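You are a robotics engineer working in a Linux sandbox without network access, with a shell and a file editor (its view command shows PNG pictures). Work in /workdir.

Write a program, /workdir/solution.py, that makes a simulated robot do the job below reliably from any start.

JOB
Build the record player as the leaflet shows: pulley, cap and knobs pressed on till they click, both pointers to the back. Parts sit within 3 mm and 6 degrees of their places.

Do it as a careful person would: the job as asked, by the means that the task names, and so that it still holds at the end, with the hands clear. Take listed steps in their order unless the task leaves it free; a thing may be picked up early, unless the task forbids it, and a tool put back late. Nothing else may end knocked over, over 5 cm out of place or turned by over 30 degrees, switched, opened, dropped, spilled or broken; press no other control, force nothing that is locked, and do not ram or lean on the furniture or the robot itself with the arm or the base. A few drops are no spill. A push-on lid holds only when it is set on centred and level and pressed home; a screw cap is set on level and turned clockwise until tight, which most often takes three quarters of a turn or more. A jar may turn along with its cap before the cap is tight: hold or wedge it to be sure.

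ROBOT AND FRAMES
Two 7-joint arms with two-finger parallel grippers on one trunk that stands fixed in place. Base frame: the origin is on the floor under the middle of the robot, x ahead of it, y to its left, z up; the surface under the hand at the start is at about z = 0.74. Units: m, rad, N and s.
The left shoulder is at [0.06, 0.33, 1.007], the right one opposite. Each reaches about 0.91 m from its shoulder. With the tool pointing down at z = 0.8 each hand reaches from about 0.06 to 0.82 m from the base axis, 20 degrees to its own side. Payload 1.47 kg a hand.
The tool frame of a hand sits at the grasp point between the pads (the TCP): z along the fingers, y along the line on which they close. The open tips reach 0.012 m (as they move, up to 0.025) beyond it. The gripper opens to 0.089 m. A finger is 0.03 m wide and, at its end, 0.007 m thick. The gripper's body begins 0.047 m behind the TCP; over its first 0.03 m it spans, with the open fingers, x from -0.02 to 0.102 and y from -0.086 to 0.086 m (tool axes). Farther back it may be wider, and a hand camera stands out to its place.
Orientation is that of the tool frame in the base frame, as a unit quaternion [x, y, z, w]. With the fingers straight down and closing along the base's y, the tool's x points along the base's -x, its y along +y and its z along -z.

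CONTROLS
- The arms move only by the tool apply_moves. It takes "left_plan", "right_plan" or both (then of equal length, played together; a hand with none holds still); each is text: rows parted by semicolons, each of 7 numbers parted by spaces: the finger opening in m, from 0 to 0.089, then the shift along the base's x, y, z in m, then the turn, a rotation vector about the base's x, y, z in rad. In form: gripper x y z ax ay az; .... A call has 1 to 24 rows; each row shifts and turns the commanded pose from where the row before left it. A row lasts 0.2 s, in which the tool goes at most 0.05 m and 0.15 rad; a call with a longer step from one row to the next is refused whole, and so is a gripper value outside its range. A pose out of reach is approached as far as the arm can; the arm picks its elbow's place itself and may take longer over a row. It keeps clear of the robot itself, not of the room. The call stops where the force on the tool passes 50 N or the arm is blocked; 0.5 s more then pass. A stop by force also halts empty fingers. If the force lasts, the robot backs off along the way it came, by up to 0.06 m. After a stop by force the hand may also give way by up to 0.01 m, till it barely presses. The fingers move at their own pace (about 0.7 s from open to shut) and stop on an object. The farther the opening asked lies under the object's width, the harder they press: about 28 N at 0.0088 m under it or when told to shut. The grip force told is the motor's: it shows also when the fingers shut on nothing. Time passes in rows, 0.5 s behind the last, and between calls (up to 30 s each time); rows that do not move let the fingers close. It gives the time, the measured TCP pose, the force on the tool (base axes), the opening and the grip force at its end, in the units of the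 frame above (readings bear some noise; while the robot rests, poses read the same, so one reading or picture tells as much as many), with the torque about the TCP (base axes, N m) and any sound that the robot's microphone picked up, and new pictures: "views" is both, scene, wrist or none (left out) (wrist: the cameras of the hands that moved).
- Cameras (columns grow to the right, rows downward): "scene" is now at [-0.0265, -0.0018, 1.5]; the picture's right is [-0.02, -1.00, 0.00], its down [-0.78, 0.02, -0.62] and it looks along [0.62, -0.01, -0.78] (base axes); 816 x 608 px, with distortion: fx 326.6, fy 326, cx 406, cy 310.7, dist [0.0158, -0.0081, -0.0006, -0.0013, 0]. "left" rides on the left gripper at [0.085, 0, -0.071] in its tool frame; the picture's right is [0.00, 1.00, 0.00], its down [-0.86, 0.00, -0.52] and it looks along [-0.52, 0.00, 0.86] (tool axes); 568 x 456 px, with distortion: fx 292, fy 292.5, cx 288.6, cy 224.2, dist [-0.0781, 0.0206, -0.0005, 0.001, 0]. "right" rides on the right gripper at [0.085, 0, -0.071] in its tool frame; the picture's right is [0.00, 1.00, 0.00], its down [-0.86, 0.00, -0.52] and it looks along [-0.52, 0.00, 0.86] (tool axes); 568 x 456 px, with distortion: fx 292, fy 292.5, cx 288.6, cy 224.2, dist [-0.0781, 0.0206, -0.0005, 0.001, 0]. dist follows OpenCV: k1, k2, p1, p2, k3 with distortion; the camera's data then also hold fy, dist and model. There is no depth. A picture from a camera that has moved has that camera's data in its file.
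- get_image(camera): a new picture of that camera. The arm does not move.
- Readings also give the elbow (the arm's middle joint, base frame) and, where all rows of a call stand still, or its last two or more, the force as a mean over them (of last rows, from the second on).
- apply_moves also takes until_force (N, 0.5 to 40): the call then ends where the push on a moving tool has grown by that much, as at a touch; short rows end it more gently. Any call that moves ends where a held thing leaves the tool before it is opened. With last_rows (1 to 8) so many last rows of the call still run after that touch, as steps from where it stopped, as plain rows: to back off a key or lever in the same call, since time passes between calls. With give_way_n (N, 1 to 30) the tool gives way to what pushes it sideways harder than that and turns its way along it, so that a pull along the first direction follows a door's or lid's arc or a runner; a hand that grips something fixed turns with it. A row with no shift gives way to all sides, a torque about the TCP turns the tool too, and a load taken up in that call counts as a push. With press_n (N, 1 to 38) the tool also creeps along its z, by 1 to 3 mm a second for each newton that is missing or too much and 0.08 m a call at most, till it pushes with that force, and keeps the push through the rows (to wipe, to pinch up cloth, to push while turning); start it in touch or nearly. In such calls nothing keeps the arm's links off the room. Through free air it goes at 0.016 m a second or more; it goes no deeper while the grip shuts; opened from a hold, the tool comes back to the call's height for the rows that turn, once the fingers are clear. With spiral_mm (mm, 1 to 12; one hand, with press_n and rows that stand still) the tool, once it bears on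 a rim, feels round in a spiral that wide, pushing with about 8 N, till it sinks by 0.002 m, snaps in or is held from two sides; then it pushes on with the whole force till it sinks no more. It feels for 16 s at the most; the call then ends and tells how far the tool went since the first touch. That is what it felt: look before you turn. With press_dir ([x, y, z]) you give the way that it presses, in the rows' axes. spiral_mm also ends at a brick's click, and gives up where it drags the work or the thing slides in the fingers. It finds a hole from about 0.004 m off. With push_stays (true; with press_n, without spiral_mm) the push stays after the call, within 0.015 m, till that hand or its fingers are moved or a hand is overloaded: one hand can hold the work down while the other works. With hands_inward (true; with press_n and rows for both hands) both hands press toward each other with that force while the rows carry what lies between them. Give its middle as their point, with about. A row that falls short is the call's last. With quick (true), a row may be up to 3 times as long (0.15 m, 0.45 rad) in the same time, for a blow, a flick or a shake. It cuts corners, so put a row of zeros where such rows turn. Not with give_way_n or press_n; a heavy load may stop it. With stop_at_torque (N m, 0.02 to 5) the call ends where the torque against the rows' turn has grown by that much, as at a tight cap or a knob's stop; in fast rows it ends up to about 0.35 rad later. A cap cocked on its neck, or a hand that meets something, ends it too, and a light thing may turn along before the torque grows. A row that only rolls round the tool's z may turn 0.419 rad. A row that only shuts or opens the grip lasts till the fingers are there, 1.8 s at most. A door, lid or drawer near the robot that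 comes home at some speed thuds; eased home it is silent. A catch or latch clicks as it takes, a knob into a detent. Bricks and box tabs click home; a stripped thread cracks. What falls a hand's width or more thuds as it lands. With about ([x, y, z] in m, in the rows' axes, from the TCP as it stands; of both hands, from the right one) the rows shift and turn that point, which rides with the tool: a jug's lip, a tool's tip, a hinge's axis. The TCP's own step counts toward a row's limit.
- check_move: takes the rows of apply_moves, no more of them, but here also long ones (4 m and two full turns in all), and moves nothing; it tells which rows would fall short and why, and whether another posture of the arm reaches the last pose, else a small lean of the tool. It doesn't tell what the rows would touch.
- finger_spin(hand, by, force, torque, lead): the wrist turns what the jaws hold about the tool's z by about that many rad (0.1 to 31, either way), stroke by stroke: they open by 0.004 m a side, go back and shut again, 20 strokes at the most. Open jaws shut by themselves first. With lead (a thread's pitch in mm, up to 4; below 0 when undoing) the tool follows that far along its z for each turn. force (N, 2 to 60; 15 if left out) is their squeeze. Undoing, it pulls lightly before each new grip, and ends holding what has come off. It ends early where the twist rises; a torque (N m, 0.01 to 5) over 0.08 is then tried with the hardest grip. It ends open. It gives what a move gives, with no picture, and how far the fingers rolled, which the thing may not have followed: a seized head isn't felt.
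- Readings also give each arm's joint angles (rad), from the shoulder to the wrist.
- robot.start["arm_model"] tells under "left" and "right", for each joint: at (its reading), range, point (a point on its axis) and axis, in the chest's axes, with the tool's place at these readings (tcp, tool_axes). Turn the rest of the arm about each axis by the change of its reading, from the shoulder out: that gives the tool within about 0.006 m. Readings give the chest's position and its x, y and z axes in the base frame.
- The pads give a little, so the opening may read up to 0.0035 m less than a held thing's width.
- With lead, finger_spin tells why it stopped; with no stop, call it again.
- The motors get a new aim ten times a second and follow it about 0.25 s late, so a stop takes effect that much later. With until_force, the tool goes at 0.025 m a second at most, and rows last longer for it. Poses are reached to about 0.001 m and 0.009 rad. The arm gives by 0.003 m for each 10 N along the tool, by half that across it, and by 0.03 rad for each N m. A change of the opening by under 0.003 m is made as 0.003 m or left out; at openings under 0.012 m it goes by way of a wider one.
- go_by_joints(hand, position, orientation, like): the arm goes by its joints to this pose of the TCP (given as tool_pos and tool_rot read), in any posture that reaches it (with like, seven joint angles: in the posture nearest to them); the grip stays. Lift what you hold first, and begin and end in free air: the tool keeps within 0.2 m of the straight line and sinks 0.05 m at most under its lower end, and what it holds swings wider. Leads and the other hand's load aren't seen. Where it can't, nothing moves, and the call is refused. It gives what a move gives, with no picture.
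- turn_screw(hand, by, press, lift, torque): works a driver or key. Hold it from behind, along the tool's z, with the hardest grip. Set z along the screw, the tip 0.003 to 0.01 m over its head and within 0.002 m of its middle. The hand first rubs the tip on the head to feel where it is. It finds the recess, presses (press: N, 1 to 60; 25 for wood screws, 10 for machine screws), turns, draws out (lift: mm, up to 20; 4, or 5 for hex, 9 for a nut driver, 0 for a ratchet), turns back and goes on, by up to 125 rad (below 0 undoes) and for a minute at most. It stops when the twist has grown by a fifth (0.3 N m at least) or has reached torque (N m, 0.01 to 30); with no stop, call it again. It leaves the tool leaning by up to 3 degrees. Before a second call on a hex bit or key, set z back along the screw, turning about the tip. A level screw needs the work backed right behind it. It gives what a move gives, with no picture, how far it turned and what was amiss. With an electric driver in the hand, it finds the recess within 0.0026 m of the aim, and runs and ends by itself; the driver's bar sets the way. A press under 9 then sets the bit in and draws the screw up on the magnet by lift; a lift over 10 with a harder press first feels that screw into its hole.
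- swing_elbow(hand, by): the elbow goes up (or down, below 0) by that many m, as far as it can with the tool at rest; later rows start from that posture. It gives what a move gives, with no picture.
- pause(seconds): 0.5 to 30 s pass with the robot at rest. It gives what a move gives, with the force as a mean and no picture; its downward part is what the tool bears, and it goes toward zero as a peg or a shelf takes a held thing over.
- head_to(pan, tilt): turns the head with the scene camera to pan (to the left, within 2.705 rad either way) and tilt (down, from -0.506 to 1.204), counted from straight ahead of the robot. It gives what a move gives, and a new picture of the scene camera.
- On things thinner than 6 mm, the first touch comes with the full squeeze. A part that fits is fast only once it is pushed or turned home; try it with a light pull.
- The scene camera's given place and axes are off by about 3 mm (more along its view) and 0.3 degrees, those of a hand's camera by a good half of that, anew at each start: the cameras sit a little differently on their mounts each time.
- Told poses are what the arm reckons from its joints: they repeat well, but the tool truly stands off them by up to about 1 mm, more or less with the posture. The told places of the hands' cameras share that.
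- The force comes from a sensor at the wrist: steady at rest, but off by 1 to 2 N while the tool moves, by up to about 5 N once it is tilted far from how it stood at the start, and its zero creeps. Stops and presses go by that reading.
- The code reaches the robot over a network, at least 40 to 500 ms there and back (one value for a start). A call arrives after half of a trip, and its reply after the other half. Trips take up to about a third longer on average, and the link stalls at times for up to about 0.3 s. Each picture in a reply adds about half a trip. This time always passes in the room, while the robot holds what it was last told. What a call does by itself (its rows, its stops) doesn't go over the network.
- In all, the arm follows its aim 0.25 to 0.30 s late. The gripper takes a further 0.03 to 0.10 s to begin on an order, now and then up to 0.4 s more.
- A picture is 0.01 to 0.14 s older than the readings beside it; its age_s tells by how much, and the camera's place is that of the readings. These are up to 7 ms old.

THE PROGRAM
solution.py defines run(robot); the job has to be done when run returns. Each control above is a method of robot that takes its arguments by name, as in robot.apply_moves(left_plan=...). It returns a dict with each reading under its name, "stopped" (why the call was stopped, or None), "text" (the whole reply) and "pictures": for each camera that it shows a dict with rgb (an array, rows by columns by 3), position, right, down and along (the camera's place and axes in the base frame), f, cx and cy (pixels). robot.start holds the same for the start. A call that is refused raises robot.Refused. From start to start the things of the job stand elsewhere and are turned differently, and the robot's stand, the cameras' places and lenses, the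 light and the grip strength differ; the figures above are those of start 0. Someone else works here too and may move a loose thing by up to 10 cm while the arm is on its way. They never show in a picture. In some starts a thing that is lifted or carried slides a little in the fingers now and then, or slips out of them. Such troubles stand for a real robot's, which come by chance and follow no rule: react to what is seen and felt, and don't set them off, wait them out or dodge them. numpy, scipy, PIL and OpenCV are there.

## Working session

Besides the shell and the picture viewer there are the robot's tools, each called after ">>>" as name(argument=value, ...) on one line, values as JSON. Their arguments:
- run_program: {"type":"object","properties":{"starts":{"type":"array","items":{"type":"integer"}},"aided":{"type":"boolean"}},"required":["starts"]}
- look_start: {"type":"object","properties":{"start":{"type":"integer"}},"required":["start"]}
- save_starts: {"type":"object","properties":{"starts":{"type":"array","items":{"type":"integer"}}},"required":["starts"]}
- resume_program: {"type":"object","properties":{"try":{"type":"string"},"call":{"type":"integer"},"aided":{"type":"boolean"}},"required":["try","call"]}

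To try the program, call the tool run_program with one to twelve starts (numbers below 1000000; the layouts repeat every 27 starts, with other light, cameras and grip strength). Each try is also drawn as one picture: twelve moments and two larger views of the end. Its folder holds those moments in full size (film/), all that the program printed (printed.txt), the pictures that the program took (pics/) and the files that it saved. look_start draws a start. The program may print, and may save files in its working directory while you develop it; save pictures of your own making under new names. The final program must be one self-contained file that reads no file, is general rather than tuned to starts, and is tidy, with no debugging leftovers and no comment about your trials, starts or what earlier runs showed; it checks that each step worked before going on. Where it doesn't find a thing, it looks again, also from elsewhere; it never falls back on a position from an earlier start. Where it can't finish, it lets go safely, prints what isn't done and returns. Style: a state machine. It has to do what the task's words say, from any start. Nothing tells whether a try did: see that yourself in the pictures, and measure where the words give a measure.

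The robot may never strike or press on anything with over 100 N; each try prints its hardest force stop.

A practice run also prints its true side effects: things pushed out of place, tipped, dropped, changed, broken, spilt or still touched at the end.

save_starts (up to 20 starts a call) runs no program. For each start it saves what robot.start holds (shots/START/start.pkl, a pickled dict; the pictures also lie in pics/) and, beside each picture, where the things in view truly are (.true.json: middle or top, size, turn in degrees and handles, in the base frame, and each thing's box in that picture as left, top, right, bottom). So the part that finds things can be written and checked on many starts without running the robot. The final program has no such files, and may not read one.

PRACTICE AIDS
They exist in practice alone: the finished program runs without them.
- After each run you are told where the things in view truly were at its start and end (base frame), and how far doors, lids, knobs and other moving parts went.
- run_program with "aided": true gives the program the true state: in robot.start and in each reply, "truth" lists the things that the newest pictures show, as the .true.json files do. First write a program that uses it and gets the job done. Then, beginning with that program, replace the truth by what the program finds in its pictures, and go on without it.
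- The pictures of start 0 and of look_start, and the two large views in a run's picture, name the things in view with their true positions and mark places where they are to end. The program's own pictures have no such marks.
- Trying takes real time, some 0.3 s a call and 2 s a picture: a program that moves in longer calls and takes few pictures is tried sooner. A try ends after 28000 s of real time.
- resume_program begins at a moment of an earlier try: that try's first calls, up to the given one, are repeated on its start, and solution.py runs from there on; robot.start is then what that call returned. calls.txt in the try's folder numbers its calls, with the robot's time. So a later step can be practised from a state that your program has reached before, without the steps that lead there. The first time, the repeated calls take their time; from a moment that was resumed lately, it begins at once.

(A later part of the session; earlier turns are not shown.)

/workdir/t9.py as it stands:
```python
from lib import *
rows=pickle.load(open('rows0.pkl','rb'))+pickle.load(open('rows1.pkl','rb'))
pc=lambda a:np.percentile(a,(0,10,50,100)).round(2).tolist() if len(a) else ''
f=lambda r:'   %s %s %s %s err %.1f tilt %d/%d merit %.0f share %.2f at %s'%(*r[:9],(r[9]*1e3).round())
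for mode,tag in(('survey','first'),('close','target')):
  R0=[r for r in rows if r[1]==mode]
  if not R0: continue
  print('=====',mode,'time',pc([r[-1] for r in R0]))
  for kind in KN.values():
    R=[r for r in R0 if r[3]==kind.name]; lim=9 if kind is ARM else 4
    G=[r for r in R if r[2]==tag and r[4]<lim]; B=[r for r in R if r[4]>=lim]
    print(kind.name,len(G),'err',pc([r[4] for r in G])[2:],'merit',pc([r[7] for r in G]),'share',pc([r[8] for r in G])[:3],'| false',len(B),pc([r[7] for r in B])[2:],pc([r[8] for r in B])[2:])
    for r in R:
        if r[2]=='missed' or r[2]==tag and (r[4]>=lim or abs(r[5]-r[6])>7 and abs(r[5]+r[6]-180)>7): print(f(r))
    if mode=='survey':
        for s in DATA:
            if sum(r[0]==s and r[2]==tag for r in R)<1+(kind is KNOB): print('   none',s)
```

```bash
cd /workdir; cat src/c_models.py src/d_view.py
```

```text
# ------------------------------------------------- the things of the job

DECK_HEIGHT = 0.811
BOARD, TABLE = -60 * MM, -71 * MM
MOTOR, STUD, SPINDLE = (5, 93, 0), (-24, 84.7, 0), (5, 35, 0)
PILLAR, FORK, SPEED, VOLUME = (66, -100, 0), (-39, -100, 0), (-86, 116, 0), (-86, -52, 0)
PEG = (29, 0, 9)
CORNERS = [(1, 1), (1, -1), (-1, -1), (-1, 1), (1, 1)]


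def add_arm_stand(shape, y, base, top):
    """A pillar with its pin and the fork that goes with it; top is the pillar's shoulder."""
    shape.cone(base, top, 11.9, at=(PILLAR[0], y, 0)).pin(top, top + 16.5, 4, 1.4, at=(PILLAR[0], y, 0))
    xs = (FORK[0] - 3, FORK[0] + 3)
    shape.block(xs, (y - 3, y + 3), (base, top + 10), step=3).block(xs, (y - 7.8, y + 7.8), (top + 10, top + 13))
    for side in (-1, 1):
        shape.block(xs, (y + side * 5.2, y + side * 7.8), (top + 13, top + 21.7))
    return shape


def deck_fittings():
    shape = Shape()
    shape.cone(0, 3.5, 5.9, at=MOTOR).pin(3.5, 15.8, 2, 0.8, at=MOTOR)
    shape.cone(1.8, 5.9, 4.7, at=STUD).pin(5.9, 21.9, 2.5, 0.9, at=STUD)
    shape.cone(0, 7.8, 8.8, at=SPINDLE).pin(7.8, 24.8, 5, 2, at=SPINDLE)
    for shaft in (SPEED, VOLUME):
        nut = yawed(np.arange(7) * 60 * DEG)[:, :, 0] * 7.1 + shaft
        shape.pin(2.9, 13.2, 2.9, 0.8, at=shaft).line(*(nut + 2.9 * Z))
    strap = [(25.5 * x, 5.6 * y, 1.8) for x, y in CORNERS]
    shape.line(*Pose(yawed(40 * DEG), (-39.2, 71.9, 0))(np.array(strap)), step=2.5)
    return add_arm_stand(shape, PILLAR[1], 0, 24)


FITTINGS = deck_fittings()
BOARD_STAND = add_arm_stand(Shape(), -344, -60, -54)
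LABEL = Shape(1).line(*[(-187.2 + 8.3 * x, 42.3 * y, -60) for x, y in CORNERS])
BASES = Shape(4).block((-110, 110), (-140, 140), (-60, 0)).block((-200, 140), (-390, 390), (-71, -60))


class Handle:
    """A place to grip a part, in mm: round about the line from start to end, or by its two ends."""

    def __init__(self, width, start, end, by_ends=False, roll=12 * DEG, cost=0.0):
        start, end = np.array(start) * MM, np.array(end) * MM
        self.width, self.by_ends, self.roll, self.cost = width * MM, by_ends, roll, cost
        self.middle, self.axis, self.half = (start + end) / 2, unit(end - start), length(end - start) / 2


class Kind:
    """A kind of part. Its frame has the origin in the mouth of its bore and z along the bore."""

    def __init__(self, name, shape, handles, depth, tilts=(), clicks=False, aimed=False, core=None):
        self.name, self.shape, self.handles, self.core = name, shape, handles, core or shape
        self.depth, self.tilts, self.clicks, self.aimed = depth * MM, np.array(tilts) * DEG, clicks, aimed
        self.skin = shape.skin(4 * MM if len(shape.points) > 400 else 2 * MM)
        self.height, self.radius = self.skin[:, 2].max(), shape.halves[0, 0]
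        self.middle = Z * self.height / 2


def round_handles(radius, band, height):
    return [Handle(2 * radius, band[0] * Z, band[1] * Z), Handle(height, 0 * Z, height * Z, by_ends=True, cost=3)]


def arm_hub(tube):
    """The pickup arm's hub and tail, and its tube up to so far from the hub."""
    shape = Shape().pin(0, 25, 11, 1).block((8, 40), (-7, 7), (4.8, 8.8)).pin(8.8, 21.3, 2.5, 0.8, at=(PEG[0], 0, 0))
    return shape.cone(-tube, -10, 3.3, at=(0, 0, 17), frame=rot(Y * 90 * DEG), rims=(), step=2.5)


def pickup_arm():
    shape = arm_hub(128)
    shape.block((-159.6, -128), (-7.8, 7.8), (12.7, 21.7)).block((-151.8, -146.8), (-20, -7.8), (20.4, 21.9))
    return shape.block((-156, -140), (-5, 5), (7, 12.7), drawn=False)


def platter():
    shape = Shape(4).cone(0, 20.9, 84.5).cone(20.9, 22.7, 80.1, rims=(1,))
    return shape.cone(23.5, 36.2, 19.1, step=2).cone(36.2, 37.7, 19.1, 18.2, rims=(1,), step=2)


PULLEY = Kind("pulley", Shape(1).cone(0, 12, 6.5).cone(12, 15, 5, rims=(1,)).cone(15, 18, 3.8, rims=(1,)).ring(2.3, 0),
              round_handles(6.5, (0, 12), 18), depth=12, tilts=(40, 90, 180), clicks=True)
WHEEL = Kind("idler wheel", Shape(2).cone(0.8, 9.2, 21.6).ring(16.5, 9.6).ring(3.1, 9.5),
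             round_handles(21, (0, 9), 9), depth=16, tilts=(15, 28))
CAP = Kind("cap", Shape(1).pin(0.2, 9.4, 7, 0.8).ring(2.8, 0),
           round_handles(7, (0, 8.7), 9.5), depth=6.7, tilts=(40, 90, 180), clicks=True)
PLATTER = Kind("platter", platter(), [Handle(38, 23 * Z, 37 * Z)], depth=17)
ARM = Kind("pickup arm", pickup_arm(),
           [Handle(22, 0 * Z, 24 * Z), Handle(7, (-44, 0, 17), (-20, 0, 17), roll=60 * DEG, cost=3)],
           depth=16.5, aimed=True, core=arm_hub(40))
WEIGHT = Kind("counterweight", Shape().cone(0.5, 14.6, 10.7).ring(3.2, 0.2).ring(3.2, 14.8),
              round_handles(11, (0, 15), 15), depth=12.3, tilts=(42, 90))
KNOB = Kind("knob", Shape().cone(0, 17, 10.8, rims=(1,)).cone(17, 18, 10.8, 9.8, rims=(1,))
            .ring(14, 1.9).ring(3.3, 0),
            round_handles(11, (0, 17), 18), depth=10.2, tilts=(38, 90, 180), clicks=True, aimed=True)

# The leaflet's steps: what goes on, and where its origin ends up.
STEPS = [(kind, name, Pose(p=(np.array(place) + Z * z) * MM)) for kind, name, place, z in (
    (PULLEY, "pulley", MOTOR, 3.8), (WHEEL, "idler wheel", STUD, 6), (CAP, "cap", STUD, 15.2),
    (PLATTER, "platter", SPINDLE, 8), (ARM, "pickup arm", PILLAR, 24),
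    (WEIGHT, "counterweight", np.add(PILLAR, PEG), 24),
    (KNOB, "speed knob", SPEED, 3), (KNOB, "volume knob", VOLUME, 3))]


# -------------------------------------------------------------- the gripper

OPEN = 0.089
PAD_HALF, PAD_LENGTH = 15 * MM, 38 * MM
CAMERA = Pose(rot(-31.15 * DEG * Y) @ yawed(90 * DEG), (0.085, 0, -0.071))


def tip_reach(width):
    """How far the finger tips stand out beyond the tool's origin; they swing forward as they shut."""
    return np.sqrt(0.0547 ** 2 - (0.035 - (OPEN - width) / 2) ** 2) - 0.0293


@lru_cache(maxsize=None)
def gripper(opening, width):
    """The pads and the rest of a hand, open by so much and as long as it gets when it shuts to width."""
    inner, tip = opening / 2 / MM, tip_reach(width) / MM
    pads, body = Shape(), Shape()
    for side in (-1, 1):
        pads.block((-15, 15), (side * inner, side * (inner + 7)), (tip - 11, tip), drawn=False)
        pads.block((-15, 15), (side * inner, side * (inner + 12.5)), (tip - 40, tip - 11), drawn=False)
        body.block((-12, 12), (side * (inner + 3), side * (inner + 26)), (tip - 52, tip - 30), drawn=False)
        body.block((-16, 16), (side * (0.6 * inner + 8), side * (0.65 * inner + 58)), (-80, tip - 52), drawn=False)
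    body.block((-20, 27), (-52, 52), (-77, -47), drawn=False).block((-38, 38), (-52, 52), (-150, -77), drawn=False)
    body.block((-55, -28), (-18, 18), (-120, -80), drawn=False).block((38, 110), (-25, 25), (-150, -67), drawn=False)
    return pads, body.cone(-290, -150, 46, rims=())


# ------------------------------------------------------------------- sight

CHANCE = 0.3


def sample(image, pixels):
    """The image's values at pixels of any batch shape."""
    count = pixels.size // 2
    table = np.resize(pixels.astype(np.float32), (count // 256 + 1, 256, 2))
    values = cv2.remap(image, table, None, cv2.INTER_LINEAR, borderMode=cv2.BORDER_REPLICATE)
    return values.reshape((-1,) + image.shape[2:])[:count].reshape(pixels.shape[:-1] + image.shape[2:])


def edge_strength(contrast):
    """From 0 for no edge to 1 for a clear one."""
    return contrast ** 2 / (contrast ** 2 + 1)


class View:
    """A picture with the place of its camera."""

    def __init__(self, picture, hand=None):
        self.rgb, self.lens = picture["rgb"], np.array(picture["dist"])
        self.focal, self.centre = np.array([picture["f"], picture["fy"]]), np.array([picture["cx"], picture["cy"]])
        self.camera = Pose(np.array([picture["right"], picture["down"], picture["along"]]).T, picture["position"])
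        if hand:
            self.hand, self.told, self.width = hand, hand.told, hand.width
            self.place()

    def place(self):
        """Put tool and camera where the hand's calibration has them."""
        self.tool = self.hand.deck.inv @ self.told
        self.camera = self.tool @ CAMERA.moved(*self.hand.mount.reshape(2, 3))

    def project(self, points, camera=None):
        camera = self.camera if camera is None else camera
        local = (points - camera.p) @ camera.R
        flat = local[..., :2] / np.maximum(local[..., 2:], MM)
        x, y = flat[..., 0], flat[..., 1]
        k1, k2, p1, p2, k3 = self.lens
        r2 = np.minimum(x * x + y * y, 3)
        scale = 1 + r2 * (k1 + r2 * (k2 + r2 * k3))
        bent = np.stack([x * scale + 2 * p1 * x * y + p2 * (r2 + 2 * x * x),
                         y * scale + 2 * p2 * x * y + p1 * (r2 + 2 * y * y)], -1)
        return np.clip(bent * self.focal + self.centre, -1e4, 1e4)

    def project_edges(self, points, tangents):
        """Pixels of edge points and the edges' normals in the picture."""
        pixels = self.project(points)
        along = unit(self.project(points + 0.1 * MM * tangents) - pixels)
        return pixels, along[..., ::-1] * (1, -1)

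    @cached_property
    def clear(self):
        """Where the picture is not covered by the hand itself."""
        mask = np.ones(self.rgb.shape[:2], np.uint8)
        width = round(self.width, 3)
        pads, body = gripper(width, width)
        camera = self.tool.inv @ self.camera
        for solid in pads.skins(1.0) + body.skins(1.0)[:5]:
            cv2.fillConvexPoly(mask, cv2.convexHull(self.project(solid, camera).round().astype(np.int32)), 0)
        return cv2.erode(mask, np.ones((5, 5), np.uint8), borderValue=0)

    def shows(self, points, pixels=None):
        """Which points are in the picture and hidden by neither hand nor plinth."""
        pixels = self.project(points) if pixels is None else pixels
        shown = (sample(self.clear, pixels) > 0) & (points[:, 2] > TABLE - MM)
        if shown.any():
            shown[shown] = ~BASES.hides(points[shown] + MM * Z, self.camera.p)
        return shown

    @cached_property
    def label(self):
        """Masks of the board's label and of its border, which must not be taken for edges of a part."""
        face, border = np.zeros((2,) + self.rgb.shape[:2], np.uint8)
        pixels = self.project(LABEL.points[self.shows(LABEL.points)]).round().astype(np.int32)
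        if len(pixels):
            cv2.fillConvexPoly(face, cv2.convexHull(pixels), 1)
            cv2.polylines(border, [cv2.convexHull(pixels)], True, 1, 2)
        return face, border

    @cached_property
    def gradient(self):
        """Gradients of brightness and colour along columns and along rows; 1 is a fair edge for this camera."""
        stroke = 2 * int(1.3 * MM * self.focal[0] / length(self.camera.p - LABEL.points[0])) + 3
        unlettered = cv2.morphologyEx(self.rgb, cv2.MORPH_CLOSE, np.ones((stroke, stroke), np.uint8))
        image = np.where(self.label[0][..., None], unlettered, self.rgb).astype(np.float32)
        level = 32 * (cv2.GaussianBlur(image.mean(2), (0, 0), 2.5)[..., None] + 50)
        image = cv2.GaussianBlur(image @ np.float32([[0.58, 0.9, 1], [0.58, 0.9, -1], [0.58, -1.8, 0]]), (0, 0), 0.5)
        gx, gy = cv2.Scharr(image, -1, 1, 0) / level, cv2.Scharr(image, -1, 0, 1) / level
        fair = 0.02 + 3 * np.median(np.abs(gx[..., 0]))
        return gx / fair, gy / fair

    @cached_property
    def edge_maps(self):
        """For eight directions of the normal, how clear an edge lies at or beside each pixel, up to 255."""
        gx, gy = self.gradient
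        xx, xy, yy = (gx * gx).sum(2), (gx * gy).sum(2), (gy * gy).sum(2)
        maps = []
        for c, s in yawed(np.arange(8) * np.pi / 8)[:, :2, 0].astype(np.float32):
            across = np.abs(c * c * xx + 2 * c * s * xy + s * s * yy)
            strength = edge_strength(np.maximum(np.sqrt(across) - 1.5 * np.sqrt(np.abs(xx + yy - across)), 0))
            maps.append(cv2.blur(cv2.dilate(strength * self.clear, np.ones((2, 2))), (2, 2), anchor=(0, 0)))
        return (np.where(self.label[1], CHANCE, np.array(maps)) * 255).astype(np.uint8)

    def roundness(self, size):
        """How strongly edges of different directions gather within size of each pixel."""
        gx, gy = self.gradient
        tensor = np.dstack([(gx * gx).sum(2), (gx * gy).sum(2), (gy * gy).sum(2)])
        tensor *= (self.clear / (tensor[..., 0] + tensor[..., 2] + 2.5))[..., None]
        spread = size * self.focal[0] / max(self.camera.p[2] - BOARD, 0.1)
        xx, xy, yy = np.moveaxis(cv2.GaussianBlur(tensor, (0, 0), spread), 2, 0)
        weaker = xx + yy - np.hypot(xx - yy, 2 * xy)
        return (weaker - np.median(weaker)) * np.float32(spread)

    def yellowness(self, points):
        """At those points that are in view and not too bright or dark to tell."""
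        colours = sample(self.rgb, self.project(points[self.shows(points)])).astype(float)
        _, green, blue = colours[(colours.max(1) < 250) & (colours.max(1) > 40)].T + 5
        return np.log(green / blue)

    def vote(self, points, tangents, shifts):
        """For each set of edge points and each shift of it, the summed edges under it; and its points in view."""
        pixels, normals = self.project_edges(points, tangents)
        middle = points.reshape(-1, 3).mean(0)
        jumps = (self.project(middle + shifts) - self.project(middle)).round().astype(np.int32)
        _, rows, columns = self.edge_maps.shape
        shown = sample(self.clear, pixels) > 0
        pixels = pixels.round().astype(np.int32)
        layers = (heading(normals) * 8 / np.pi).round().astype(np.int32) % 8
        index = (layers * rows + pixels[..., 1]) * columns + pixels[..., 0]
        found = self.edge_maps.take(index[..., None] + (jumps[:, 1] * columns + jumps[:, 0]), mode="clip")
        return (found * shown[..., None]).sum(-2, dtype=np.int32) / 255, shown.sum(-1)

    def match(self, pixels, normals, blur):
        """For each pixel, how far along its normal the best edge lies, and how good it is."""
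        steps = np.arange(-2.5 * blur - 1, 2.5 * blur + 1.01, 0.5)
        gx, gy = (sample(g, pixels[:, None] + steps[:, None] * normals[:, None]) for g in self.gradient)
        nx, ny = normals.T[:, :, None, None]
        across, along = length(gx * nx + gy * ny), length(gx * ny - gy * nx)
        peaks = (across[:, 1:-1] >= across[:, :-2]) & (across[:, 1:-1] > across[:, 2:])
        worth = peaks * (edge_strength(np.maximum(across - 1.5 * along, 0)) * np.exp(-steps ** 2 / 2 / blur ** 2))[:, 1:-1]
        rows, best = np.arange(len(pixels)), worth.argmax(1)
        before, peak, after = (across[rows, best + k] for k in range(3))
        fraction = np.clip((before - after) / (before - 2 * peak + after - 1e-9) / 2, -0.5, 0.5)
        return steps[best + 1] + fraction / 2, worth[rows, best]

    def equations(self, shape, pose, blur):
        """Normal equations for the shift and turn that bring a shape onto the picture's edges.

        The last two values are the summed worth of its matches and the number of points tried.
        """
        points, tangents = shape.outline(pose.inv(self.camera.p))
        points = pose(points)
        pixels, normals = self.project_edges(points, tangents @ pose.R.T)
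        shown = self.shows(points, pixels)
        if shown.sum() < 8:
            return np.zeros((6, 6)), np.zeros(6), 0.0, 0
        points, pixels, normals = points[shown], pixels[shown], normals[shown]
        offsets, worth = self.match(pixels, normals, blur)
        worth = np.where(sample(self.label[1], pixels + offsets[:, None] * normals), CHANCE * worth, worth)
        by_shift = ((self.project(points + 1e-6 * np.eye(3)[:, None]) - pixels) * normals).sum(2).T / 1e-6
        jacobian = np.hstack([by_shift, np.cross(points - pose.p, by_shift)])
        weighted = jacobian.T * worth
        return weighted @ jacobian, weighted @ offsets, worth.sum(), len(points)


def solve(terms, basis, doubt, current, slack):
    """One least-squares step for unknowns that move a shape in several views.

    terms are the views' equations, basis tells for each view what the unknowns do to the shape,
    doubt is how far they may stray and current how far they have. Each view also has a small
    shift of its own, since the arm's readings err a little with its posture; slack is updated.
    """
    size = len(doubt)
    doubt = np.r_[doubt, np.full(slack.size, 0.3 * MM)]
    H, g = np.diag(doubt ** -2.0), -np.r_[current, slack.ravel()] * doubt ** -2.0
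    for k, (term, B) in enumerate(zip(terms, basis)):
        J = np.hstack([B, np.zeros((6, slack.size))])
        J[:3, size + 3 * k:size + 3 * k + 3] = np.eye(3)
        H, g = H + J.T @ term[0] @ J, g + J.T @ term[1]
    step = np.linalg.solve(H, g)
    slack += step[size:].reshape(-1, 3)
    return step[:size]


def fit(shape, start, views, blurs=(3, 2, 1.5, 1, 1), doubt=(5 * MM, 20 * DEG), basis=np.eye(6)):
    """Move a shape from start onto the views' edges.

    Gives its pose, the share of its edges that is matched and the number of points in view.
    """
    pose, strayed, slack = start, np.zeros(6), np.zeros((len(views), 3))
    doubt = np.repeat(doubt, 6 // len(doubt))
    for blur in blurs:
        terms = [view.equations(shape, pose.moved(shift), blur) for view, shift in zip(views, slack)]
        step = solve(terms, [basis] * len(views), doubt, strayed, slack)
        pose, strayed = pose.moved(*(basis @ step).reshape(2, 3)), strayed + step
    worth, count = sum(term[2] for term in terms), sum(term[3] for term in terms)
    return pose, worth / max(count, 1), count


def square(reach, step):
    """Level shifts on a grid."""
    line = np.arange(-round(reach / step), round(reach / step) + 1) * step
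    return np.c_[*combinations(line, line, [0.0])]


def align(hand, view):
    """Correct a rough guess of where the deck lies by a search in one picture."""
    points, tangents = FITTINGS.outline(view.camera.p)
    for reach, step, turn in ((24 * MM, 1.5 * MM, 1.5 * DEG), (4 * MM, 0.5 * MM, 0.5 * DEG)):
        turns, shifts = Pose(yawed(np.arange(-2, 3) * turn)), square(reach, step)
        votes, _ = view.vote(turns(points), turns(tangents), shifts)
        best_turn, best_shift = np.unravel_index(votes.argmax(), votes.shape)
        hand.deck = hand.deck @ turns[best_turn].moved(shifts[best_shift])
        view.place()


def calibrate(hand, views, blurs):
    """Find where the deck lies for this hand and how its camera is mounted; gives the match."""
    doubt = np.r_[8 * MM, 8 * MM, 1.5 * MM, 3 * DEG, np.repeat([2.5 * MM, 0.25 * DEG], 3)]
    start, slack = hand.deck, np.zeros((len(views), 3))
    for blur in blurs:
        terms, basis = [], []
        for view, shift in zip(views, slack):
            terms.append(view.equations(FITTINGS, Pose(p=shift), blur))
            axes = view.tool.R
            by_mount = np.block([[axes, np.cross(view.camera.p, axes.T).T], [0 * axes, axes]])
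            basis.append(np.hstack([np.eye(6)[:, [0, 1, 2, 5]], -by_mount]))
        moved = hand.deck.minus(start)
        step = solve(terms, basis, doubt, np.r_[moved[:2], hand.deck.p[2] - DECK_HEIGHT, moved[5], hand.mount], slack)
        hand.deck, hand.mount = hand.deck @ Pose(yawed(step[3]), step[:3]), hand.mount + step[4:]
        for view in views:
            view.place()
    return sum(term[2] for term in terms) / max(sum(term[3] for term in terms), 1)


def find_deck(view):
    """The red deck's pose in the base frame from a picture of the scene camera, or None."""
    cell = 4 * MM
    x, y = np.meshgrid(np.arange(0.1, 1.1, cell), np.arange(-0.7, 0.7, cell), indexing="ij")
    red, green, blue = np.moveaxis(sample(view.rgb, view.project(np.dstack([x, y, 0 * x + DECK_HEIGHT]))) + 5.0, 2, 0)
    redness = np.log(red * blue ** 0.5 / green ** 1.5)
    redness = np.clip(redness - np.median(redness), 0, 0.8)
    around = np.dstack([*np.mgrid[-52:53, -52:53], np.zeros((105, 105))]) * cell
    best, deck = 0.15, None
    for yaw in np.arange(-45, 45, 3) * DEG:
        outside = (np.abs(around @ yawed(yaw)) - (0.107, 0.137, 1)).max(2)
        inner, outer = (outside < 0) & (outside > -0.04), (outside >= 0) & (outside < 0.02)
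        contrast = cv2.filter2D(redness, -1, inner / inner.sum() - outer / outer.sum())
        if contrast.max() > best:
            best, at = contrast.max(), contrast.argmax()
            deck = Pose(yawed(yaw), (x.flat[at], y.flat[at], DECK_HEIGHT))
    return deck
```

```bash
cd /workdir; cat src/e_relief.py src/f_hand.py src/g_find.py src/k_cell.py
```

```text
# ------------------------------------------------------- what is in the way

class Relief:
    """The height of everything round the plinth, on a grid of 1 mm."""

    CORNER, SIZE = np.array([-0.45, -0.7]), np.array([900, 1400])

    def __init__(self, grid):
        self.grid, self.widened = grid, {}

    @classmethod
    def bare(cls):
        """Table, board and plinth, and the room behind them that is left to the leaflet."""
        x, y = np.meshgrid(*(cls.CORNER[k] + np.arange(cls.SIZE[k]) * MM for k in range(2)), indexing="ij", sparse=True)
        grid = np.full(cls.SIZE, TABLE, np.float32)
        for origin, half in zip(BASES.origins[::-1], BASES.halves[::-1]):
            grid[(np.abs(x - origin[0]) <= half[0]) & (np.abs(y - origin[1]) <= half[1])] = origin[2] + half[2]
        leaflet = (x > 0.2) * (np.abs(y) < 0.3) * np.minimum(0.03 + 3 * (x - 0.2), 0.275)
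        return cls(grid + leaflet.astype(np.float32))

    def cells(self, points):
        index = np.clip((points[..., :2] - self.CORNER) / MM + 0.5, 0, self.SIZE - 1).astype(np.int32)
        return index[..., 0] * self.SIZE[1] + index[..., 1]

    def plus(self, things):
        """This relief with more shapes on it, given as pairs of shape and pose."""
        grid = self.grid.copy()
        for shape, pose in things:
            points = pose(shape.skin(0.7 * MM))
            np.maximum.at(grid.ravel(), self.cells(points), points[:, 2].astype(np.float32))
        return Relief(grid)

    def height(self, points, within=0):
        """The greatest height within so many mm of each point."""
        if within not in self.widened:
            kernel = cv2.getStructuringElement(cv2.MORPH_ELLIPSE if within < 6 else cv2.MORPH_RECT, (2 * within + 1,) * 2)
            self.widened[within] = cv2.dilate(self.grid, kernel) if within else self.grid
        return self.widened[within].take(self.cells(points))

    def gap(self, points, within=0):
        """How far the nearest point of each set lies above the relief."""
        return (points[..., 2] - self.height(points, within)).min(-1)


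GROUND = Relief.bare()


# ------------------------------------------------------------------- hands

class Trouble(Exception):
    """A step did not go as it should."""


class Link:
    """The robot, with its latest readings and the number of clicks it has heard."""

    def __init__(self, robot):
        self.robot, self.reading, self.clicks = robot, robot.start, 0

    def call(self, control, **arguments):
        try:
            reply = getattr(self.robot, control)(**arguments)
        except self.robot.Refused as refusal:
            raise Trouble(f"{control} was refused: {refusal}") from refusal
        if "left_tool_pos" in reply:
            self.reading = reply
        self.clicks += any(sound in str(reply.get("heard", "")) for sound in ("snap", "click"))
        return reply


class Hand:
    """One arm with its gripper and camera. Poses are the tool's, in the frame of the deck."""

    def __init__(self, link, side):
        self.link, self.side, self.sign = link, side, 1 if side == "left" else -1
        self.deck, self.mount = Pose(), np.zeros(6)
        self.aim, self.opening = self.told, OPEN

    def read(self, name):
        return np.array(self.link.reading[f"{self.side}_{name}"])

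    @property
    def told(self):
        return Pose(Rotation.from_quat(self.read("tool_rot")).as_matrix(), self.read("tool_pos"))

    @property
    def pose(self):
        return self.deck.inv @ self.told

    @property
    def width(self):
        return float(self.read("width"))

    @property
    def shoulder(self):
        return self.deck.inv(np.array([0.06, 0.33 * self.sign, 1.007]))

    @property
    def parking(self):
        return self.deck.inv @ Pose(tool_turn(0.0), (0.27, 0.56 * self.sign, 1.05))

    def strain(self, poses):
        """How awkward poses are for the arm: 0 for easy ones, infinite for those out of reach."""
        line = poses(-0.247 * Z) - self.shoulder
        across = line - (line * poses.axis).sum(-1)[..., None] * poses.axis
        wrist = line - 0.076 * unit(across)
        reach, outward = length(wrist), unit(line * (1, 1, 0))
        bend = np.arccos(np.clip((reach ** 2 + 0.351 ** 2 - 0.298 ** 2) / (2 * 0.351 * reach), -1, 1))
        dip = bend + 13 * DEG - np.arcsin(wrist[..., 2] / reach)
        forearm = np.cos(dip)[..., None] * outward - np.sin(dip)[..., None] * Z
        above = np.sin(dip)[..., None] * outward + np.cos(dip)[..., None] * Z
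        straight, folded_back = angle_between(forearm, poses.axis), (above * poses.axis).sum(-1)
        twist = np.abs(wrap(tool_angles(poses.R)[0] - heading(line)))
        over = np.array([(reach - 0.56) / 0.075, (0.27 - reach) / 0.08, (twist - 110 * DEG) / (60 * DEG),
                         (35 * DEG - straight) / (20 * DEG), folded_back / 0.35]).clip(0)
        return np.where(over.max(0) > 1, np.inf, 4 * (over ** 2).sum(0))

    def state(self, pose):
        """Position and angles of a pose; the azimuth is counted the way the wrist gets to it."""
        azimuth, pitch, roll = tool_angles(pose.R)
        outward = heading(pose(-0.247 * Z) - self.shoulder)
        if length(pose.p - self.pose.p) < 3 * MM and length(pose.minus(self.pose)[3:]) < 2 * DEG:
            outward += self.sign * self.read("joint angles")[6]
        return np.r_[pose.p, outward + wrap(azimuth - outward), pitch, roll]

    def route(self, start, goal, relief, bulk, speed=0.04):
        """Poses, one for each row, that lead from start to goal as low as bulk, the tool's points, may go."""
        def poses(states):
            return Pose(tool_turn(*states[:, 3:].T), states[:, :3])

        def rows(states, step):
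            change = np.diff(states, axis=0)
            clock = np.r_[0, np.cumsum(np.maximum(length(change[:, :3]) / step, np.abs(change[:, 3:]).sum(1) / 0.14))]
            ticks = np.linspace(0, clock[-1], int(np.ceil(clock[-1] - 0.01)) + 1)[1:]
            return np.array([np.interp(ticks, clock, column) for column in states.T]).T

        first, last = self.state(start), self.state(goal)
        line = np.linspace(first, last, 40)
        points = poses(line)(bulk)
        lack = 12 * MM - np.minimum(relief.gap(points, 20), points[..., 2].min(1) - BOARD - 20 * MM)
        apart = length(line[:, None, :2] - line[:, :2]) + 0.1 * np.abs(line[:, None, 3:] - line[:, 3:]).sum(2)
        line[:, 2] = np.maximum(line[:, 2], (line[:, 2] + lack - 0.7 * np.maximum(apart - 0.02, 0)).max(1))
        up, down = rows(np.array([first, line[0]]), 0.025), rows(np.array([line[-1], last]), 0.025)
        return poses(np.vstack([up, up[-1:], rows(line, speed), line[-1:] if len(down) else down, down, last]))

    def plan(self, start, poses):
        """The rows that take the commanded pose from start through poses."""
        poses = self.deck @ poses
        steps = poses.minus(Pose.join([start, poses[:-1]]))
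        return ";".join(" ".join(f"{value:.6f}" for value in (self.opening, *step)) for step in steps)

    def can_follow(self, poses):
        """Ask the robot whether a chain of poses is in reach from where the hand is."""
        picked = np.unique(np.linspace(0, len(poses) - 1, 24).round().astype(int))
        try:
            reply = self.link.call("check_move", **{f"{self.side}_plan": self.plan(self.aim, poses[picked])})
        except Trouble:
            return False
        return "fall short" not in reply["text"]

    def follow(self, poses, **options):
        """Go through poses, a row for each. Gives why the arm stopped, or None."""
        for k in range(0, len(poses), 24):
            chunk = poses[k:k + 24]
            reply = self.link.call("apply_moves", **{f"{self.side}_plan": self.plan(self.aim, chunk)}, **options)
            self.aim = self.deck @ chunk[-1]
            miss = self.told.minus(self.aim)
            settled = not reply["stopped"] and length(miss[:3]) < 2 * MM and length(miss[3:]) < DEG
            self.aim = self.aim.moved(*(miss * (0.3 if settled else 1)).reshape(2, 3))
            if reply["stopped"]:
                return reply["stopped"]
            if "press_n" not in options and (length(miss[:3]) > 8 * MM or length(miss[3:]) > 4 * DEG):
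                return "the arm fell short"
        return None

    def slide(self, goal, step=0.02, **options):
        """Go to a near pose in a straight line."""
        start = self.deck.inv @ self.aim
        change = goal.minus(start)
        count = max(1, int(np.ceil(max(length(change[:3]) / step, length(change[3:]) / 0.1))))
        shares = np.arange(1, count + 1)[:, None] / count
        return self.follow(start.moved(shares * change[:3], shares * change[3:]), **options)

    def rise(self, height, step=0.02):
        return self.slide((self.deck.inv @ self.aim).raised(height), step)

    def feel(self, goal, force=2.5):
        """Go slowly to a pose. Tells whether the tool met something on the way."""
        return bool(self.slide(goal, 4 * MM, until_force=force))

    def hold_still(self, rows=1, **options):
        return self.follow(Pose.join([self.deck.inv @ self.aim] * rows), **options)

    def press(self, force, **options):
        return self.hold_still(6, press_n=force, press_dir=[0, 0, -1], **options)

    def grip(self, opening):
        self.opening = min(opening, OPEN)
        self.hold_still()

    def untangle(self, pose):
        """Go by the joints to a pose, in the arm's plain posture."""
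        told = self.deck @ pose
        outward = heading(told.p - self.deck(self.shoulder))
        twist = wrap(tool_angles(told.R)[0] - outward)
        self.link.call("go_by_joints", hand=self.side, position=told.p.tolist(),
                       orientation=Rotation.from_matrix(told.R).as_quat().tolist(),
                       like=[-self.sign * float(outward), -0.3, 0, 2.1, 0, 1.3, self.sign * float(twist)])
        self.aim = self.told

    def look(self):
        return View(self.link.call("get_image", camera=self.side)["pictures"][self.side], self)


# ----------------------------------------------------------- finding parts

class Part:
    """A part and where it is; merit tells how well the pictures bear that out."""

    def __init__(self, kind, pose, merit=0.0):
        self.kind, self.pose, self.merit = kind, pose, merit
        self.middle = pose(kind.middle)

    def runs_into(self, shape, pose):
        depths = -shape.distance((pose.inv @ self.pose)(np.vstack([self.kind.middle, self.kind.skin])))
        return depths.max() > 2 * MM or depths[0] > -0.7 * min(self.kind.radius, self.kind.middle[2])

    def overlaps(self, other):
        return self.runs_into(other.kind.shape, other.pose) or other.runs_into(self.kind.shape, self.pose)


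@lru_cache(maxsize=None)
def stances(kind):
    """The ways in which a part may lie on level ground, with its middle over the origin."""
    if kind is ARM:
        yaw, roll = combinations(np.arange(0, 360, 10) * DEG, np.array([0, 45, -45, 90, -90, 180]) * DEG)
        turns = yawed(yaw) @ rot(np.outer(roll, X))
    else:
        yaw, tilt = combinations(np.arange(0, 360, 15) * DEG, kind.tilts)
        turns = np.vstack([[np.eye(3)], (yawed(yaw) @ rot(np.outer(tilt, Y)))[(tilt < np.pi) | (yaw == 0)]])
    poses = Pose(turns, -turns @ kind.middle)
    return poses.raised(-poses(kind.core.skin(2 * MM))[..., 2].min(1))


def spots(views, area, size, ground):
    """Places in an area, given by its lowest and highest x and y, where the views show something compact."""
    x, y = np.meshgrid(*(np.arange(low, high, 3 * MM) for low, high in area), indexing="ij")
    points = np.c_[x.ravel(), y.ravel(), 0 * x.ravel()]
    points[:, 2] = ground.height(points) + 1.5 * size
    total, weights = np.zeros(len(points)), np.full(len(points), 0.2)
    for view in views:
        pixels = view.project(points)
        weight = view.shows(points, pixels) * (0.32 / length(points - view.camera.p)) ** 4
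        total, weights = total + weight * sample(view.roundness(size), pixels), weights + weight
    strength = (total / weights).reshape(x.shape)
    return points[((strength == cv2.dilate(strength, np.ones((7, 7)))) & (strength > 0.4)).ravel()]


def best_views(views, point, count=3):
    """The nearest views that show a point and the space round it."""
    around = point + square(8 * MM, 8 * MM)
    showing = [view for view in views if view.shows(around).mean() > 0.8]
    return sorted(showing, key=lambda view: length(view.camera.p - point))[:count]


def guesses(shape, poses, views, reach, count):
    """Those of the poses, shifted by up to reach, that have the most edges under them, with their shares."""
    step = max(0.005 * length(views[0].camera.p - poses.p[0]), reach / 10)
    shifts, votes, shown = square(reach, step), 0, 0
    for view in views:
        directions = (4 * unit(poses.inv(view.camera.p))).round()
        sketches = np.array([shape.sketch(tuple(direction)) for direction in directions])
        more_votes, more_shown = view.vote(poses(sketches[:, 0]), Pose(poses.R)(sketches[:, 1]), shifts)
        votes, shown = votes + more_votes, shown + more_shown
    shares = votes.max(1) / np.maximum(shown, 48 * len(views))
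    return [(shares[k], poses[k].moved(shifts[votes[k].argmax()])) for k in np.argsort(-shares)[:count]]


def misfit(part, ground):
    """How far a part floats above the ground or is sunk into it, wherever within 2 mm it may be."""
    points = part.pose(part.kind.skin) + square(2 * MM, 2 * MM)[:, None]
    gaps = ground.gap(points)
    return max(gaps.min(), -gaps.max(), 0)


def appraise(kind, pose, views, blurs, doubt):
    """Fit a part to the views. Its merit is the length of its edges, in mm, that is matched beyond chance."""
    pose, share, count = fit(kind.shape, pose, views, blurs, doubt)
    chance = CHANCE / 2 if kind is PULLEY else CHANCE
    part = Part(kind, pose, (share - chance) * count * kind.shape.step / max(len(views), 1.5))
    part.share = share
    return part


def settle(kind, pose, views, ground):
    """The best fit from a guess: at rest on level ground if the views allow that, else leaning."""
    if kind is ARM:
        pose = fit(kind.core, pose, views, (2, 1.5, 1), (2 * MM, 10 * DEG))[0]
        turns = Pose(rot(np.c_[*combinations([0], np.arange(-9, 10, 1.5) * DEG, np.arange(-8, 9) * DEG)]))
        pose = guesses(kind.shape, pose @ turns, views, MM, 1)[0][1]
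    free = appraise(kind, pose, views, (2, 1.5, 1, 1), np.r_[3 * MM, 3 * MM, MM, np.full(3, 10 * DEG)])
    free.merit *= np.clip(1.4 - misfit(free, ground) / (4 * MM), 0, 1)
    if kind is ARM:
        return free
    levels = np.unique(ground.height(free.middle + square(kind.radius + 4 * MM, 2 * MM)))
    free.merit *= 0.9 if len(levels) > 1 else 0.6
    tilt = np.round(free.pose.tilt / (90 * DEG)) * 90 * DEG
    if abs(tilt - free.pose.tilt) > 20 * DEG:
        return free
    turn = yawed(heading(free.pose.axis)) @ rot(tilt * Y)
    lifts = levels + (kind.radius if np.isclose(tilt, 90 * DEG) else kind.middle[2]) - free.middle[2]
    pose = Pose(turn, free.middle - turn @ kind.middle).raised(min(lifts, key=abs))
    resting = appraise(kind, pose, views, (2, 1.5, 1, 1), (3 * MM, 3 * MM, 1e-6, 1e-6, 1e-6, 10 * DEG))
    resting.merit *= misfit(resting, ground) < 3 * MM
    return max(free, resting, key=lambda part: part.merit)


def brassy(part, views):
    """Whether a part looks like brass, against the grey of the board."""
    inner = part.pose(part.kind.middle + 0.7 * (part.kind.core.skin(2 * MM) - part.kind.middle))
    tints = np.concatenate([view.yellowness(inner) - view.hand.tint for view in views])
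    return len(tints) > 10 and np.median(tints) > 0.36


def candidates(kinds, views, area, ground):
    """Every likely fit of these kinds of part in an area."""
    found = []
    for size in (6 * MM, 12 * MM):
        for spot in spots(views, area, size, ground):
            near = best_views(views, spot)
            levels = np.unique(ground.height(spot + square(0.02, 0.01)))
            for kind in kinds:
                if not near or (kind.radius > 15 * MM) != (size > 10 * MM):
                    continue
                poses = Pose.join([stances(kind).moved((spot[0], spot[1], level)) for level in levels])
                for share, pose in guesses(kind.core, poses, near, min(1.2 * kind.radius + 3 * MM, 20 * MM), 3):
                    if share > CHANCE + 0.08 and brassy(Part(kind, pose), near) == (kind is PULLEY):
                        found.append(settle(kind, pose, near, ground))
    return found


def choose(found, wanted, others):
    """The best fits that keep clear of each other, of the other parts and of the fittings: one for each wanted kind."""
    chosen, wanted = [], list(wanted)
    for part in sorted(found, key=lambda part: -part.merit):
        if (part.merit > 0 and part.kind in wanted and not any(part.overlaps(other) for other in others + chosen)
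                and not any(part.runs_into(shape, Pose()) for shape in (FITTINGS, BOARD_STAND))):
            chosen.append(part)
            wanted.remove(part.kind)
    return chosen


# ------------------------------------------------- both hands at the table

class Cell:
    """The two hands, and what is known of the things they move among."""

    def __init__(self, robot):
        self.link = Link(robot)
        self.hands = [Hand(self.link, side) for side in ("left", "right")]
        self.fixed = GROUND.plus([(FITTINGS, Pose()), (BOARD_STAND, Pose())])
        self.relief = self.fixed
        self.working = None

    @staticmethod
    def bulk(hand, load=np.zeros((0, 3))):
        """Points all over a hand and its load, in the tool's frame."""
        return np.vstack([shape.skin(0.02) for shape in gripper(OPEN, 0.0) + gripper(0.0, 0.0)] + [load])

    def route(self, hand, start, goal):
        return hand.route(start, goal, self.relief, self.bulk(hand))

    def use(self, hand):
        """Take the other hand out of this one's way."""
        if self.working not in (None, hand):
            self.travel(self.working, self.working.parking)
        self.working = hand

    def travel(self, hand, goal):
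        stopped = hand.follow(self.route(hand, hand.pose, goal))
        if stopped:
            raise Trouble(f"the {hand.side} hand did not get through: {stopped}")

    def viewpoints(self, hand, target, distance, pitch, earlier=()):
        """Tool poses that show a point, from about that distance and pitch, and their costs; the best first."""
        azimuths, pitches, scales = combinations(np.arange(0, 360, 15) * DEG, np.arange(-30, 41, 10) * DEG,
                                                 (1, 1.2, 1.45, 1.8))
        cameras = Pose(tool_turn(azimuths, pitches)) @ CAMERA
        rays = cameras.R @ (0, -np.sin(0.15), np.cos(0.15)) * (distance * scales)[:, None]
        poses = Pose(cameras.R, target - rays) @ CAMERA.inv
        turn = np.abs(wrap(azimuths - tool_angles(hand.pose.R)[0]))
        cost = (hand.strain(poses) + np.abs(pitches - pitch) / (12 * DEG) + 8 * (scales - 1)
                + turn / (60 * DEG) + length(poses.p - hand.pose.p) / 0.3)
        for view in earlier:
            apart = np.abs(wrap(azimuths - tool_angles(view.tool.R)[0]))
            cost += np.maximum(75 * DEG - apart, 0) / (12 * DEG)
        points = poses(self.bulk(hand))
        sight = target - rays[:, None] * np.linspace(0.15, 1, 30)[:, None]
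        cost[(self.relief.gap(points, 20) < 13 * MM) | (points[..., 2].min(1) < BOARD + 33 * MM)] = np.inf
        cost[self.relief.gap(sight, 5) < 0] += 8
        order = np.argsort(cost)[:np.isfinite(cost).sum()]
        return poses[order], cost[order]

    def look_at(self, hand, target, distance, pitch, earlier=()):
        """A picture of a point, taken from another side than the earlier views; None if the hand gets no view."""
        self.use(hand)
        hand.opening = OPEN
        poses, _ = self.viewpoints(hand, np.array(target), distance, pitch, earlier)
        for k in range(0, min(len(poses), 24), 3):
            path = self.route(hand, hand.pose, poses[k])
            if hand.can_follow(path) and not hand.follow(path):
                return hand.look()
        return None
```

```bash
cd /workdir; cat lib.py ev.sh; echo ------; cat dev_collect.py; echo -----; cat t12.py | head -80; ls runs | tail -5
```

```text
import glob,pickle,sys,time,json,os
for f in sorted(glob.glob('/workdir/src/*.py')): exec(compile(open(f).read(),f,'exec'))
from PIL import Image,ImageDraw
np.set_printoptions(precision=4,suppress=True,linewidth=170)
def grid(ims,out='v/a.png',cols=3):
    w=max(i.width for i in ims);h=max(i.height for i in ims);rows=(len(ims)+cols-1)//cols
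    W=Image.new('RGB',(w*min(cols,len(ims)),h*rows))
    for k,im in enumerate(ims): W.paste(im,((k%cols)*w,(k//cols)*h))
    W.save(out)
def overlay(v,items=(),center=None,half=40,zoom=6,text=None,marks=()):
    if center is None: box=(0,0,v.rgb.shape[1],v.rgb.shape[0])
    else:
        c=np.round(v.project(np.array(center))).astype(int); box=(c[0]-half,c[1]-half,c[0]+half,c[1]+half)
    im=Image.fromarray((255*(v.rgb/255.)**0.75).astype(np.uint8)).crop(box); im=im.resize((int(im.width*zoom),int(im.height*zoom)),Image.BICUBIC); d=ImageDraw.Draw(im)
    for sh,po in items:
        P=po(sh.outline(po.inv(v.camera.p))[0]); P=P[v.shows(P)]
        for u in v.project(P):
            x,y=(u-box[:2]+0.5)*zoom; d.rectangle([x-(zoom>2),y-(zoom>2),x,y],fill=(0,255,255))
    for p in marks:
        x,y=(v.project(np.array(p))-box[:2]+0.5)*zoom; d.ellipse([x-2,y-2,x+2,y+2],fill=(255,0,255))
    im=im.rotate(180)
    if text: ImageDraw.Draw(im).text((3,3),text,fill=(255,255,0))
    return im
def shot_truth(s):
    T={}
    for f in glob.glob('/workdir/shots/%d/pics/*.true.json'%s):
        d=json.load(open(f)); d=d['things'] if isinstance(d,dict) else d
        for t in d: T[(t['name'],tuple(t['centre']))]=t
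    return list(T.values())
class FakeHand:
    def __init__(s,side,cal):
        s.side=side; s.deck=Pose(cal[0],cal[1]); s.mount=cal[2].copy(); s.sign=1 if side=='left' else -1
def load(path):
    d=pickle.load(open(path,'rb'))
    H={k:FakeHand(k,v) for k,v in d['cal'].items()}
    V=[]
    for e in d['views']:
        h=H[e['side']]; h.told=Pose(*e['tool']); h.width=e['width']; v=View(e['pic'],h); v.tag=e['tag']; V.append(v)
    d['V']=V; d['H']=H
    return d
DATA={int(f.split('start')[1].split('/')[0]):f for f in sorted(glob.glob('/workdir/runs/01[678]_start*/data.pkl'))}
def plinth_truth(s):
    T=shot_truth(s%27)+pickle.load(open(DATA[s],'rb'))['truth']
    for t in T:
        if 'plinth' in t['name']: return np.array([t['centre'][0],t['centre'][1],0.811])
        if 'board' in t['name']: return np.array([t['centre'][0]+0.03,t['centre'][1],0.811])
    return {11:np.array([0.727,0.125,0.811])}[s%27]
KN={'idler wheel':WHEEL,'platter':PLATTER,'pickup arm':ARM,'counterweight':WEIGHT,'motor pulley':PULLEY,'idler cap':CAP,'pointer knob':KNOB}
def truths(d,s):
    o=plinth_truth(s); return [(KN[t['name']],np.array(t['centre'])-o,t) for t in d['truth'] if t['name'] in KN]
def set_tints(d):
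    P=square(0.5,0.02); P[:,2]=GROUND.height(P); P=P[(P[:,2]<-0.01)&(P[:,0]>-0.23)]
    for h in d['H'].values(): h.tint=np.median(np.concatenate([v.yellowness(P) for v in d['V'] if v.hand is h and v.tag=='survey']))
export OMP_NUM_THREADS=1 OPENBLAS_NUM_THREADS=1; (python3 t8.py 0 $1 > o0.txt 2>&1 &  python3 t8.py 1 $1 > o1.txt 2>&1; wait); cat o0.txt o1.txt | tail -8; python3 t9.py
------


import pickle
def truth_of(reply):
    t=reply.get('truth') or []
    return t['things'] if isinstance(t,dict) else t
def run(robot):
    cell=Cell(robot); link=cell.link; saved=[]; truths={}; last={}
    plain=link.call
    def call(control,**a):
        r=plain(control,**a)
        if control=='get_image':
            last['r']=r
            for t in truth_of(r): truths[(t['name'],tuple(np.round(t['centre'],2)))]=t
        return r
    link.call=call
    for t in truth_of(robot.start): truths[(t['name'],tuple(np.round(t['centre'],2)))]=t
    def keep(view,tag):
        if view is None: print('NO VIEW',tag); return
        saved.append(dict(tag=tag,side=view.hand.side,pic=last['r']['pictures'][view.hand.side],tool=(view.told.R.copy(),view.told.p.copy()),width=view.width))
    for hand in cell.hands:
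        hand.deck=Pose(p=(2,0,DECK_HEIGHT)); cell.travel(hand,hand.parking)
    pic=link.call('get_image',camera='scene')['pictures']['scene']; deck=find_deck(View(pic))
    for hand in cell.hands: hand.deck=deck
    try:
      for hand in cell.hands:
        s=hand.sign; spot=np.array([-0.025,0.075,0.01]) if s>0 else np.array([-0.02,-0.06,0.01])
        views=[cell.look_at(hand,spot,0.23,20*DEG)]; keep(views[0],'cal'); align(hand,views[0]); calibrate(hand,views,(3,2,1.5))
        for pitch in(-10,30,-10):
            v=cell.look_at(hand,spot,0.16,pitch*DEG,views); keep(v,'cal')
            if v: views.append(v)
        print('%.2f'%calibrate(hand,views,(5,4,3,2,2,1.5,1,1)),end=' ')
        if s>0: cell.hands[1].deck=hand.deck
        views=[]
        for x,y in((0.06,0.25),(0.04,0.41),(-0.15,0.41),(-0.13,0.24),(-0.19,0.08)):
            v=cell.look_at(hand,(x,s*y,BOARD),0.26,20*DEG); keep(v,'survey')
        for t in list(truths.values()):
            if t['name'] not in('idler wheel','platter','pickup arm','counterweight','motor pulley','idler cap','pointer knob'): continue
            p=hand.deck.inv(np.array(t['centre'],float))
            best=min(cell.hands,key=lambda h:length(p-h.shoulder))
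            if best is not hand: continue
            dist=0.2 if t['name'] in('platter','pickup arm') else 0.14
            v=cell.look_at(hand,p,dist,-10*DEG); keep(v,'close '+t['name'])
            if v: keep(cell.look_at(hand,p,dist,-10*DEG,[v]),'close '+t['name'])
    finally:
      pickle.dump(dict(views=saved,truth=list(truths.values()),scene=pic,cal={h.side:(h.deck.R.copy(),h.deck.p.copy(),h.mount) for h in cell.hands}),open('data.pkl','wb'))
-----
from lib import *
# label size, and noise level of the cameras
sh=[Shape().line((-196,-38,-60),(-196,38,-60)),Shape().line((-180,-38,-60),(-180,38,-60)),Shape().line((-194,-43,-60),(-182,-43,-60),step=0.7),Shape().line((-194,43,-60),(-182,43,-60),step=0.7)]
out=[];N=[]
for s in (110,111,112,113,116,117,126,128,129,130,131,134):
    d=load(DATA[s]); V=best_views([v for v in d['V'] if v.tag=='survey'],np.array([-0.188,0,-0.06]),2); o=[]
    for k,S in enumerate(sh):
        a=[]
        for v in V:
            px,n=v.project_edges(S.points,S.tangents); off,w=v.match(px,n,2); e=np.eye(3)[k//2]
            j=((v.project(S.points+1e-3*e)-px)*n).sum(1); a+=list((off/j)[v.shows(S.points)])
        o.append(np.median(a))
    out.append(o)
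    for side in('left','right'):
        v=[v for v in d['V'] if v.tag=='survey' and v.hand.side==side][1]; gx,gy=v.gradient
        M=np.array([[1,1,1],[1,1,-2],[1,-1,0]])/np.sqrt([[3],[6],[2]])
        N.append(np.median(np.abs(gx[200:]@M.T),axis=(0,1))*1.48*np.sqrt(1))
print(np.median(out,0),np.std(out,0)); print(np.percentile(N,(0,25,50,75,100),axis=0).round(4))
018_start130
018_start131
018_start132
018_start133
018_start134
```

```bash
cd /workdir; cat t8.py; echo ----; cat t9.py; echo ---; cat t10.py
```

```text
from lib import *
cv2.setNumThreads(1)
ALL=[k for k,_,_ in STEPS]; rows=[]
def err(p,T):
    c=p.pose(np.array([-0.06,0,0.0125])) if p.kind is ARM else p.middle
    return min([(length(c-t[1])*1e3,t[2]['tilt']) for t in T if t[0] is p.kind]+[(999,0)])
for s in list(DATA)[int(sys.argv[1])::2]:
    d=load(DATA[s]); set_tints(d); T=truths(d,s); V=[v for v in d['V'] if v.tag=='survey']; t0=time.time()
    F=candidates(set(ALL),V,((-0.232,0.2),(-0.58,0.58)),GROUND); t1=time.time()-t0
    C=choose(F,ALL,[]); rest=choose(F,ALL,C)
    for tag,L in(('first',C),('rest',rest)):
        for p in L: rows.append((s,'survey',tag,p.kind.name,*err(p,T),p.pose.tilt/DEG,p.merit,p.share,p.middle,t1))
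    if len(sys.argv)>2:
      V=[v for v in d['V'] if v.tag.startswith('close')]
      for kind,c,t in T:
        W=[v for v in V if v.tag=='close '+t['name'] and length(v.project(c)-v.centre)<70 and length(v.camera.p-c)<0.37][:2]
        if len(W)<2: continue
        r=0.11 if kind is ARM else 0.05; t0=time.time()
        out=[p for p in C if np.abs(p.middle-c)[:2].max()>r]
        F=candidates(set(ALL),W,((max(c[0]-r,-0.232),c[0]+r),(c[1]-r,c[1]+r)),GROUND); t1=time.time()-t0
        K=choose(F,ALL,out)
        if not any(p.kind is kind and err(p,[(kind,c,t)])[0]<10 for p in K): rows.append((s,'close','missed',kind.name,0,t['tilt'],0,0,0,c,t1))
        for p in K: rows.append((s,'close','target' if p.kind is kind and err(p,[(kind,c,t)])[0]<10 else 'other',p.kind.name,*err(p,T),p.pose.tilt/DEG,p.merit,p.share,p.middle,t1))
pickle.dump(rows,open('rows%s.pkl'%sys.argv[1],'wb'))
----
from lib import *
rows=pickle.load(open('rows0.pkl','rb'))+pickle.load(open('rows1.pkl','rb'))
pc=lambda a:np.percentile(a,(0,10,50,100)).round(2).tolist() if len(a) else ''
f=lambda r:'   %s %s %s %s err %.1f tilt %d/%d merit %.0f share %.2f at %s'%(*r[:9],(r[9]*1e3).round())
for mode,tag in(('survey','first'),('close','target')):
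  R0=[r for r in rows if r[1]==mode]
  if not R0: continue
  print('=====',mode,'time',pc([r[-1] for r in R0]))
  for kind in KN.values():
    R=[r for r in R0 if r[3]==kind.name]; lim=9 if kind is ARM else 4
    G=[r for r in R if r[2]==tag and r[4]<lim]; B=[r for r in R if r[4]>=lim]
    print(kind.name,len(G),'err',pc([r[4] for r in G])[2:],'merit',pc([r[7] for r in G]),'share',pc([r[8] for r in G])[:3],'| false',len(B),pc([r[7] for r in B])[2:],pc([r[8] for r in B])[2:])
    for r in R:
        if r[2]=='missed' or r[2]==tag and (r[4]>=lim or abs(r[5]-r[6])>7 and abs(r[5]+r[6]-180)>7): print(f(r))
    if mode=='survey':
        for s in DATA:
            if sum(r[0]==s and r[2]==tag for r in R)<1+(kind is KNOB): print('   none',s)
---
from lib import *
name=sys.argv[1]; kind=KN[name]; ims=[]; half=int(sys.argv[2])
for s in map(int,sys.argv[3:]):
    d=load(DATA[s]); set_tints(d); T=[t for t in truths(d,s) if t[0] is kind]
    V=[v for v in d['V'] if v.tag=='close '+name]
    t=T[0]; V=[v for v in V if v.shows(t[1][None])[0]][:2]
    if not V: continue
    F=sorted(recognise(kind,t[1],V,GROUND),key=lambda p:-p.merit)
    p=F[0] if F else None
    for v in V:
        ims.append(overlay(v,[(kind.shape,p.pose)] if p else [],center=t[1],half=half,zoom=150/half,text='%d tilt %d/%d sh %.2f gap %.1f'%(s,t[2]['tilt'],p.pose.tilt/DEG,p.merit,GROUND.gap(p.pose(kind.skin))*1e3) if p else str(s)))
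grid(ims,'v/a.png',6)
```

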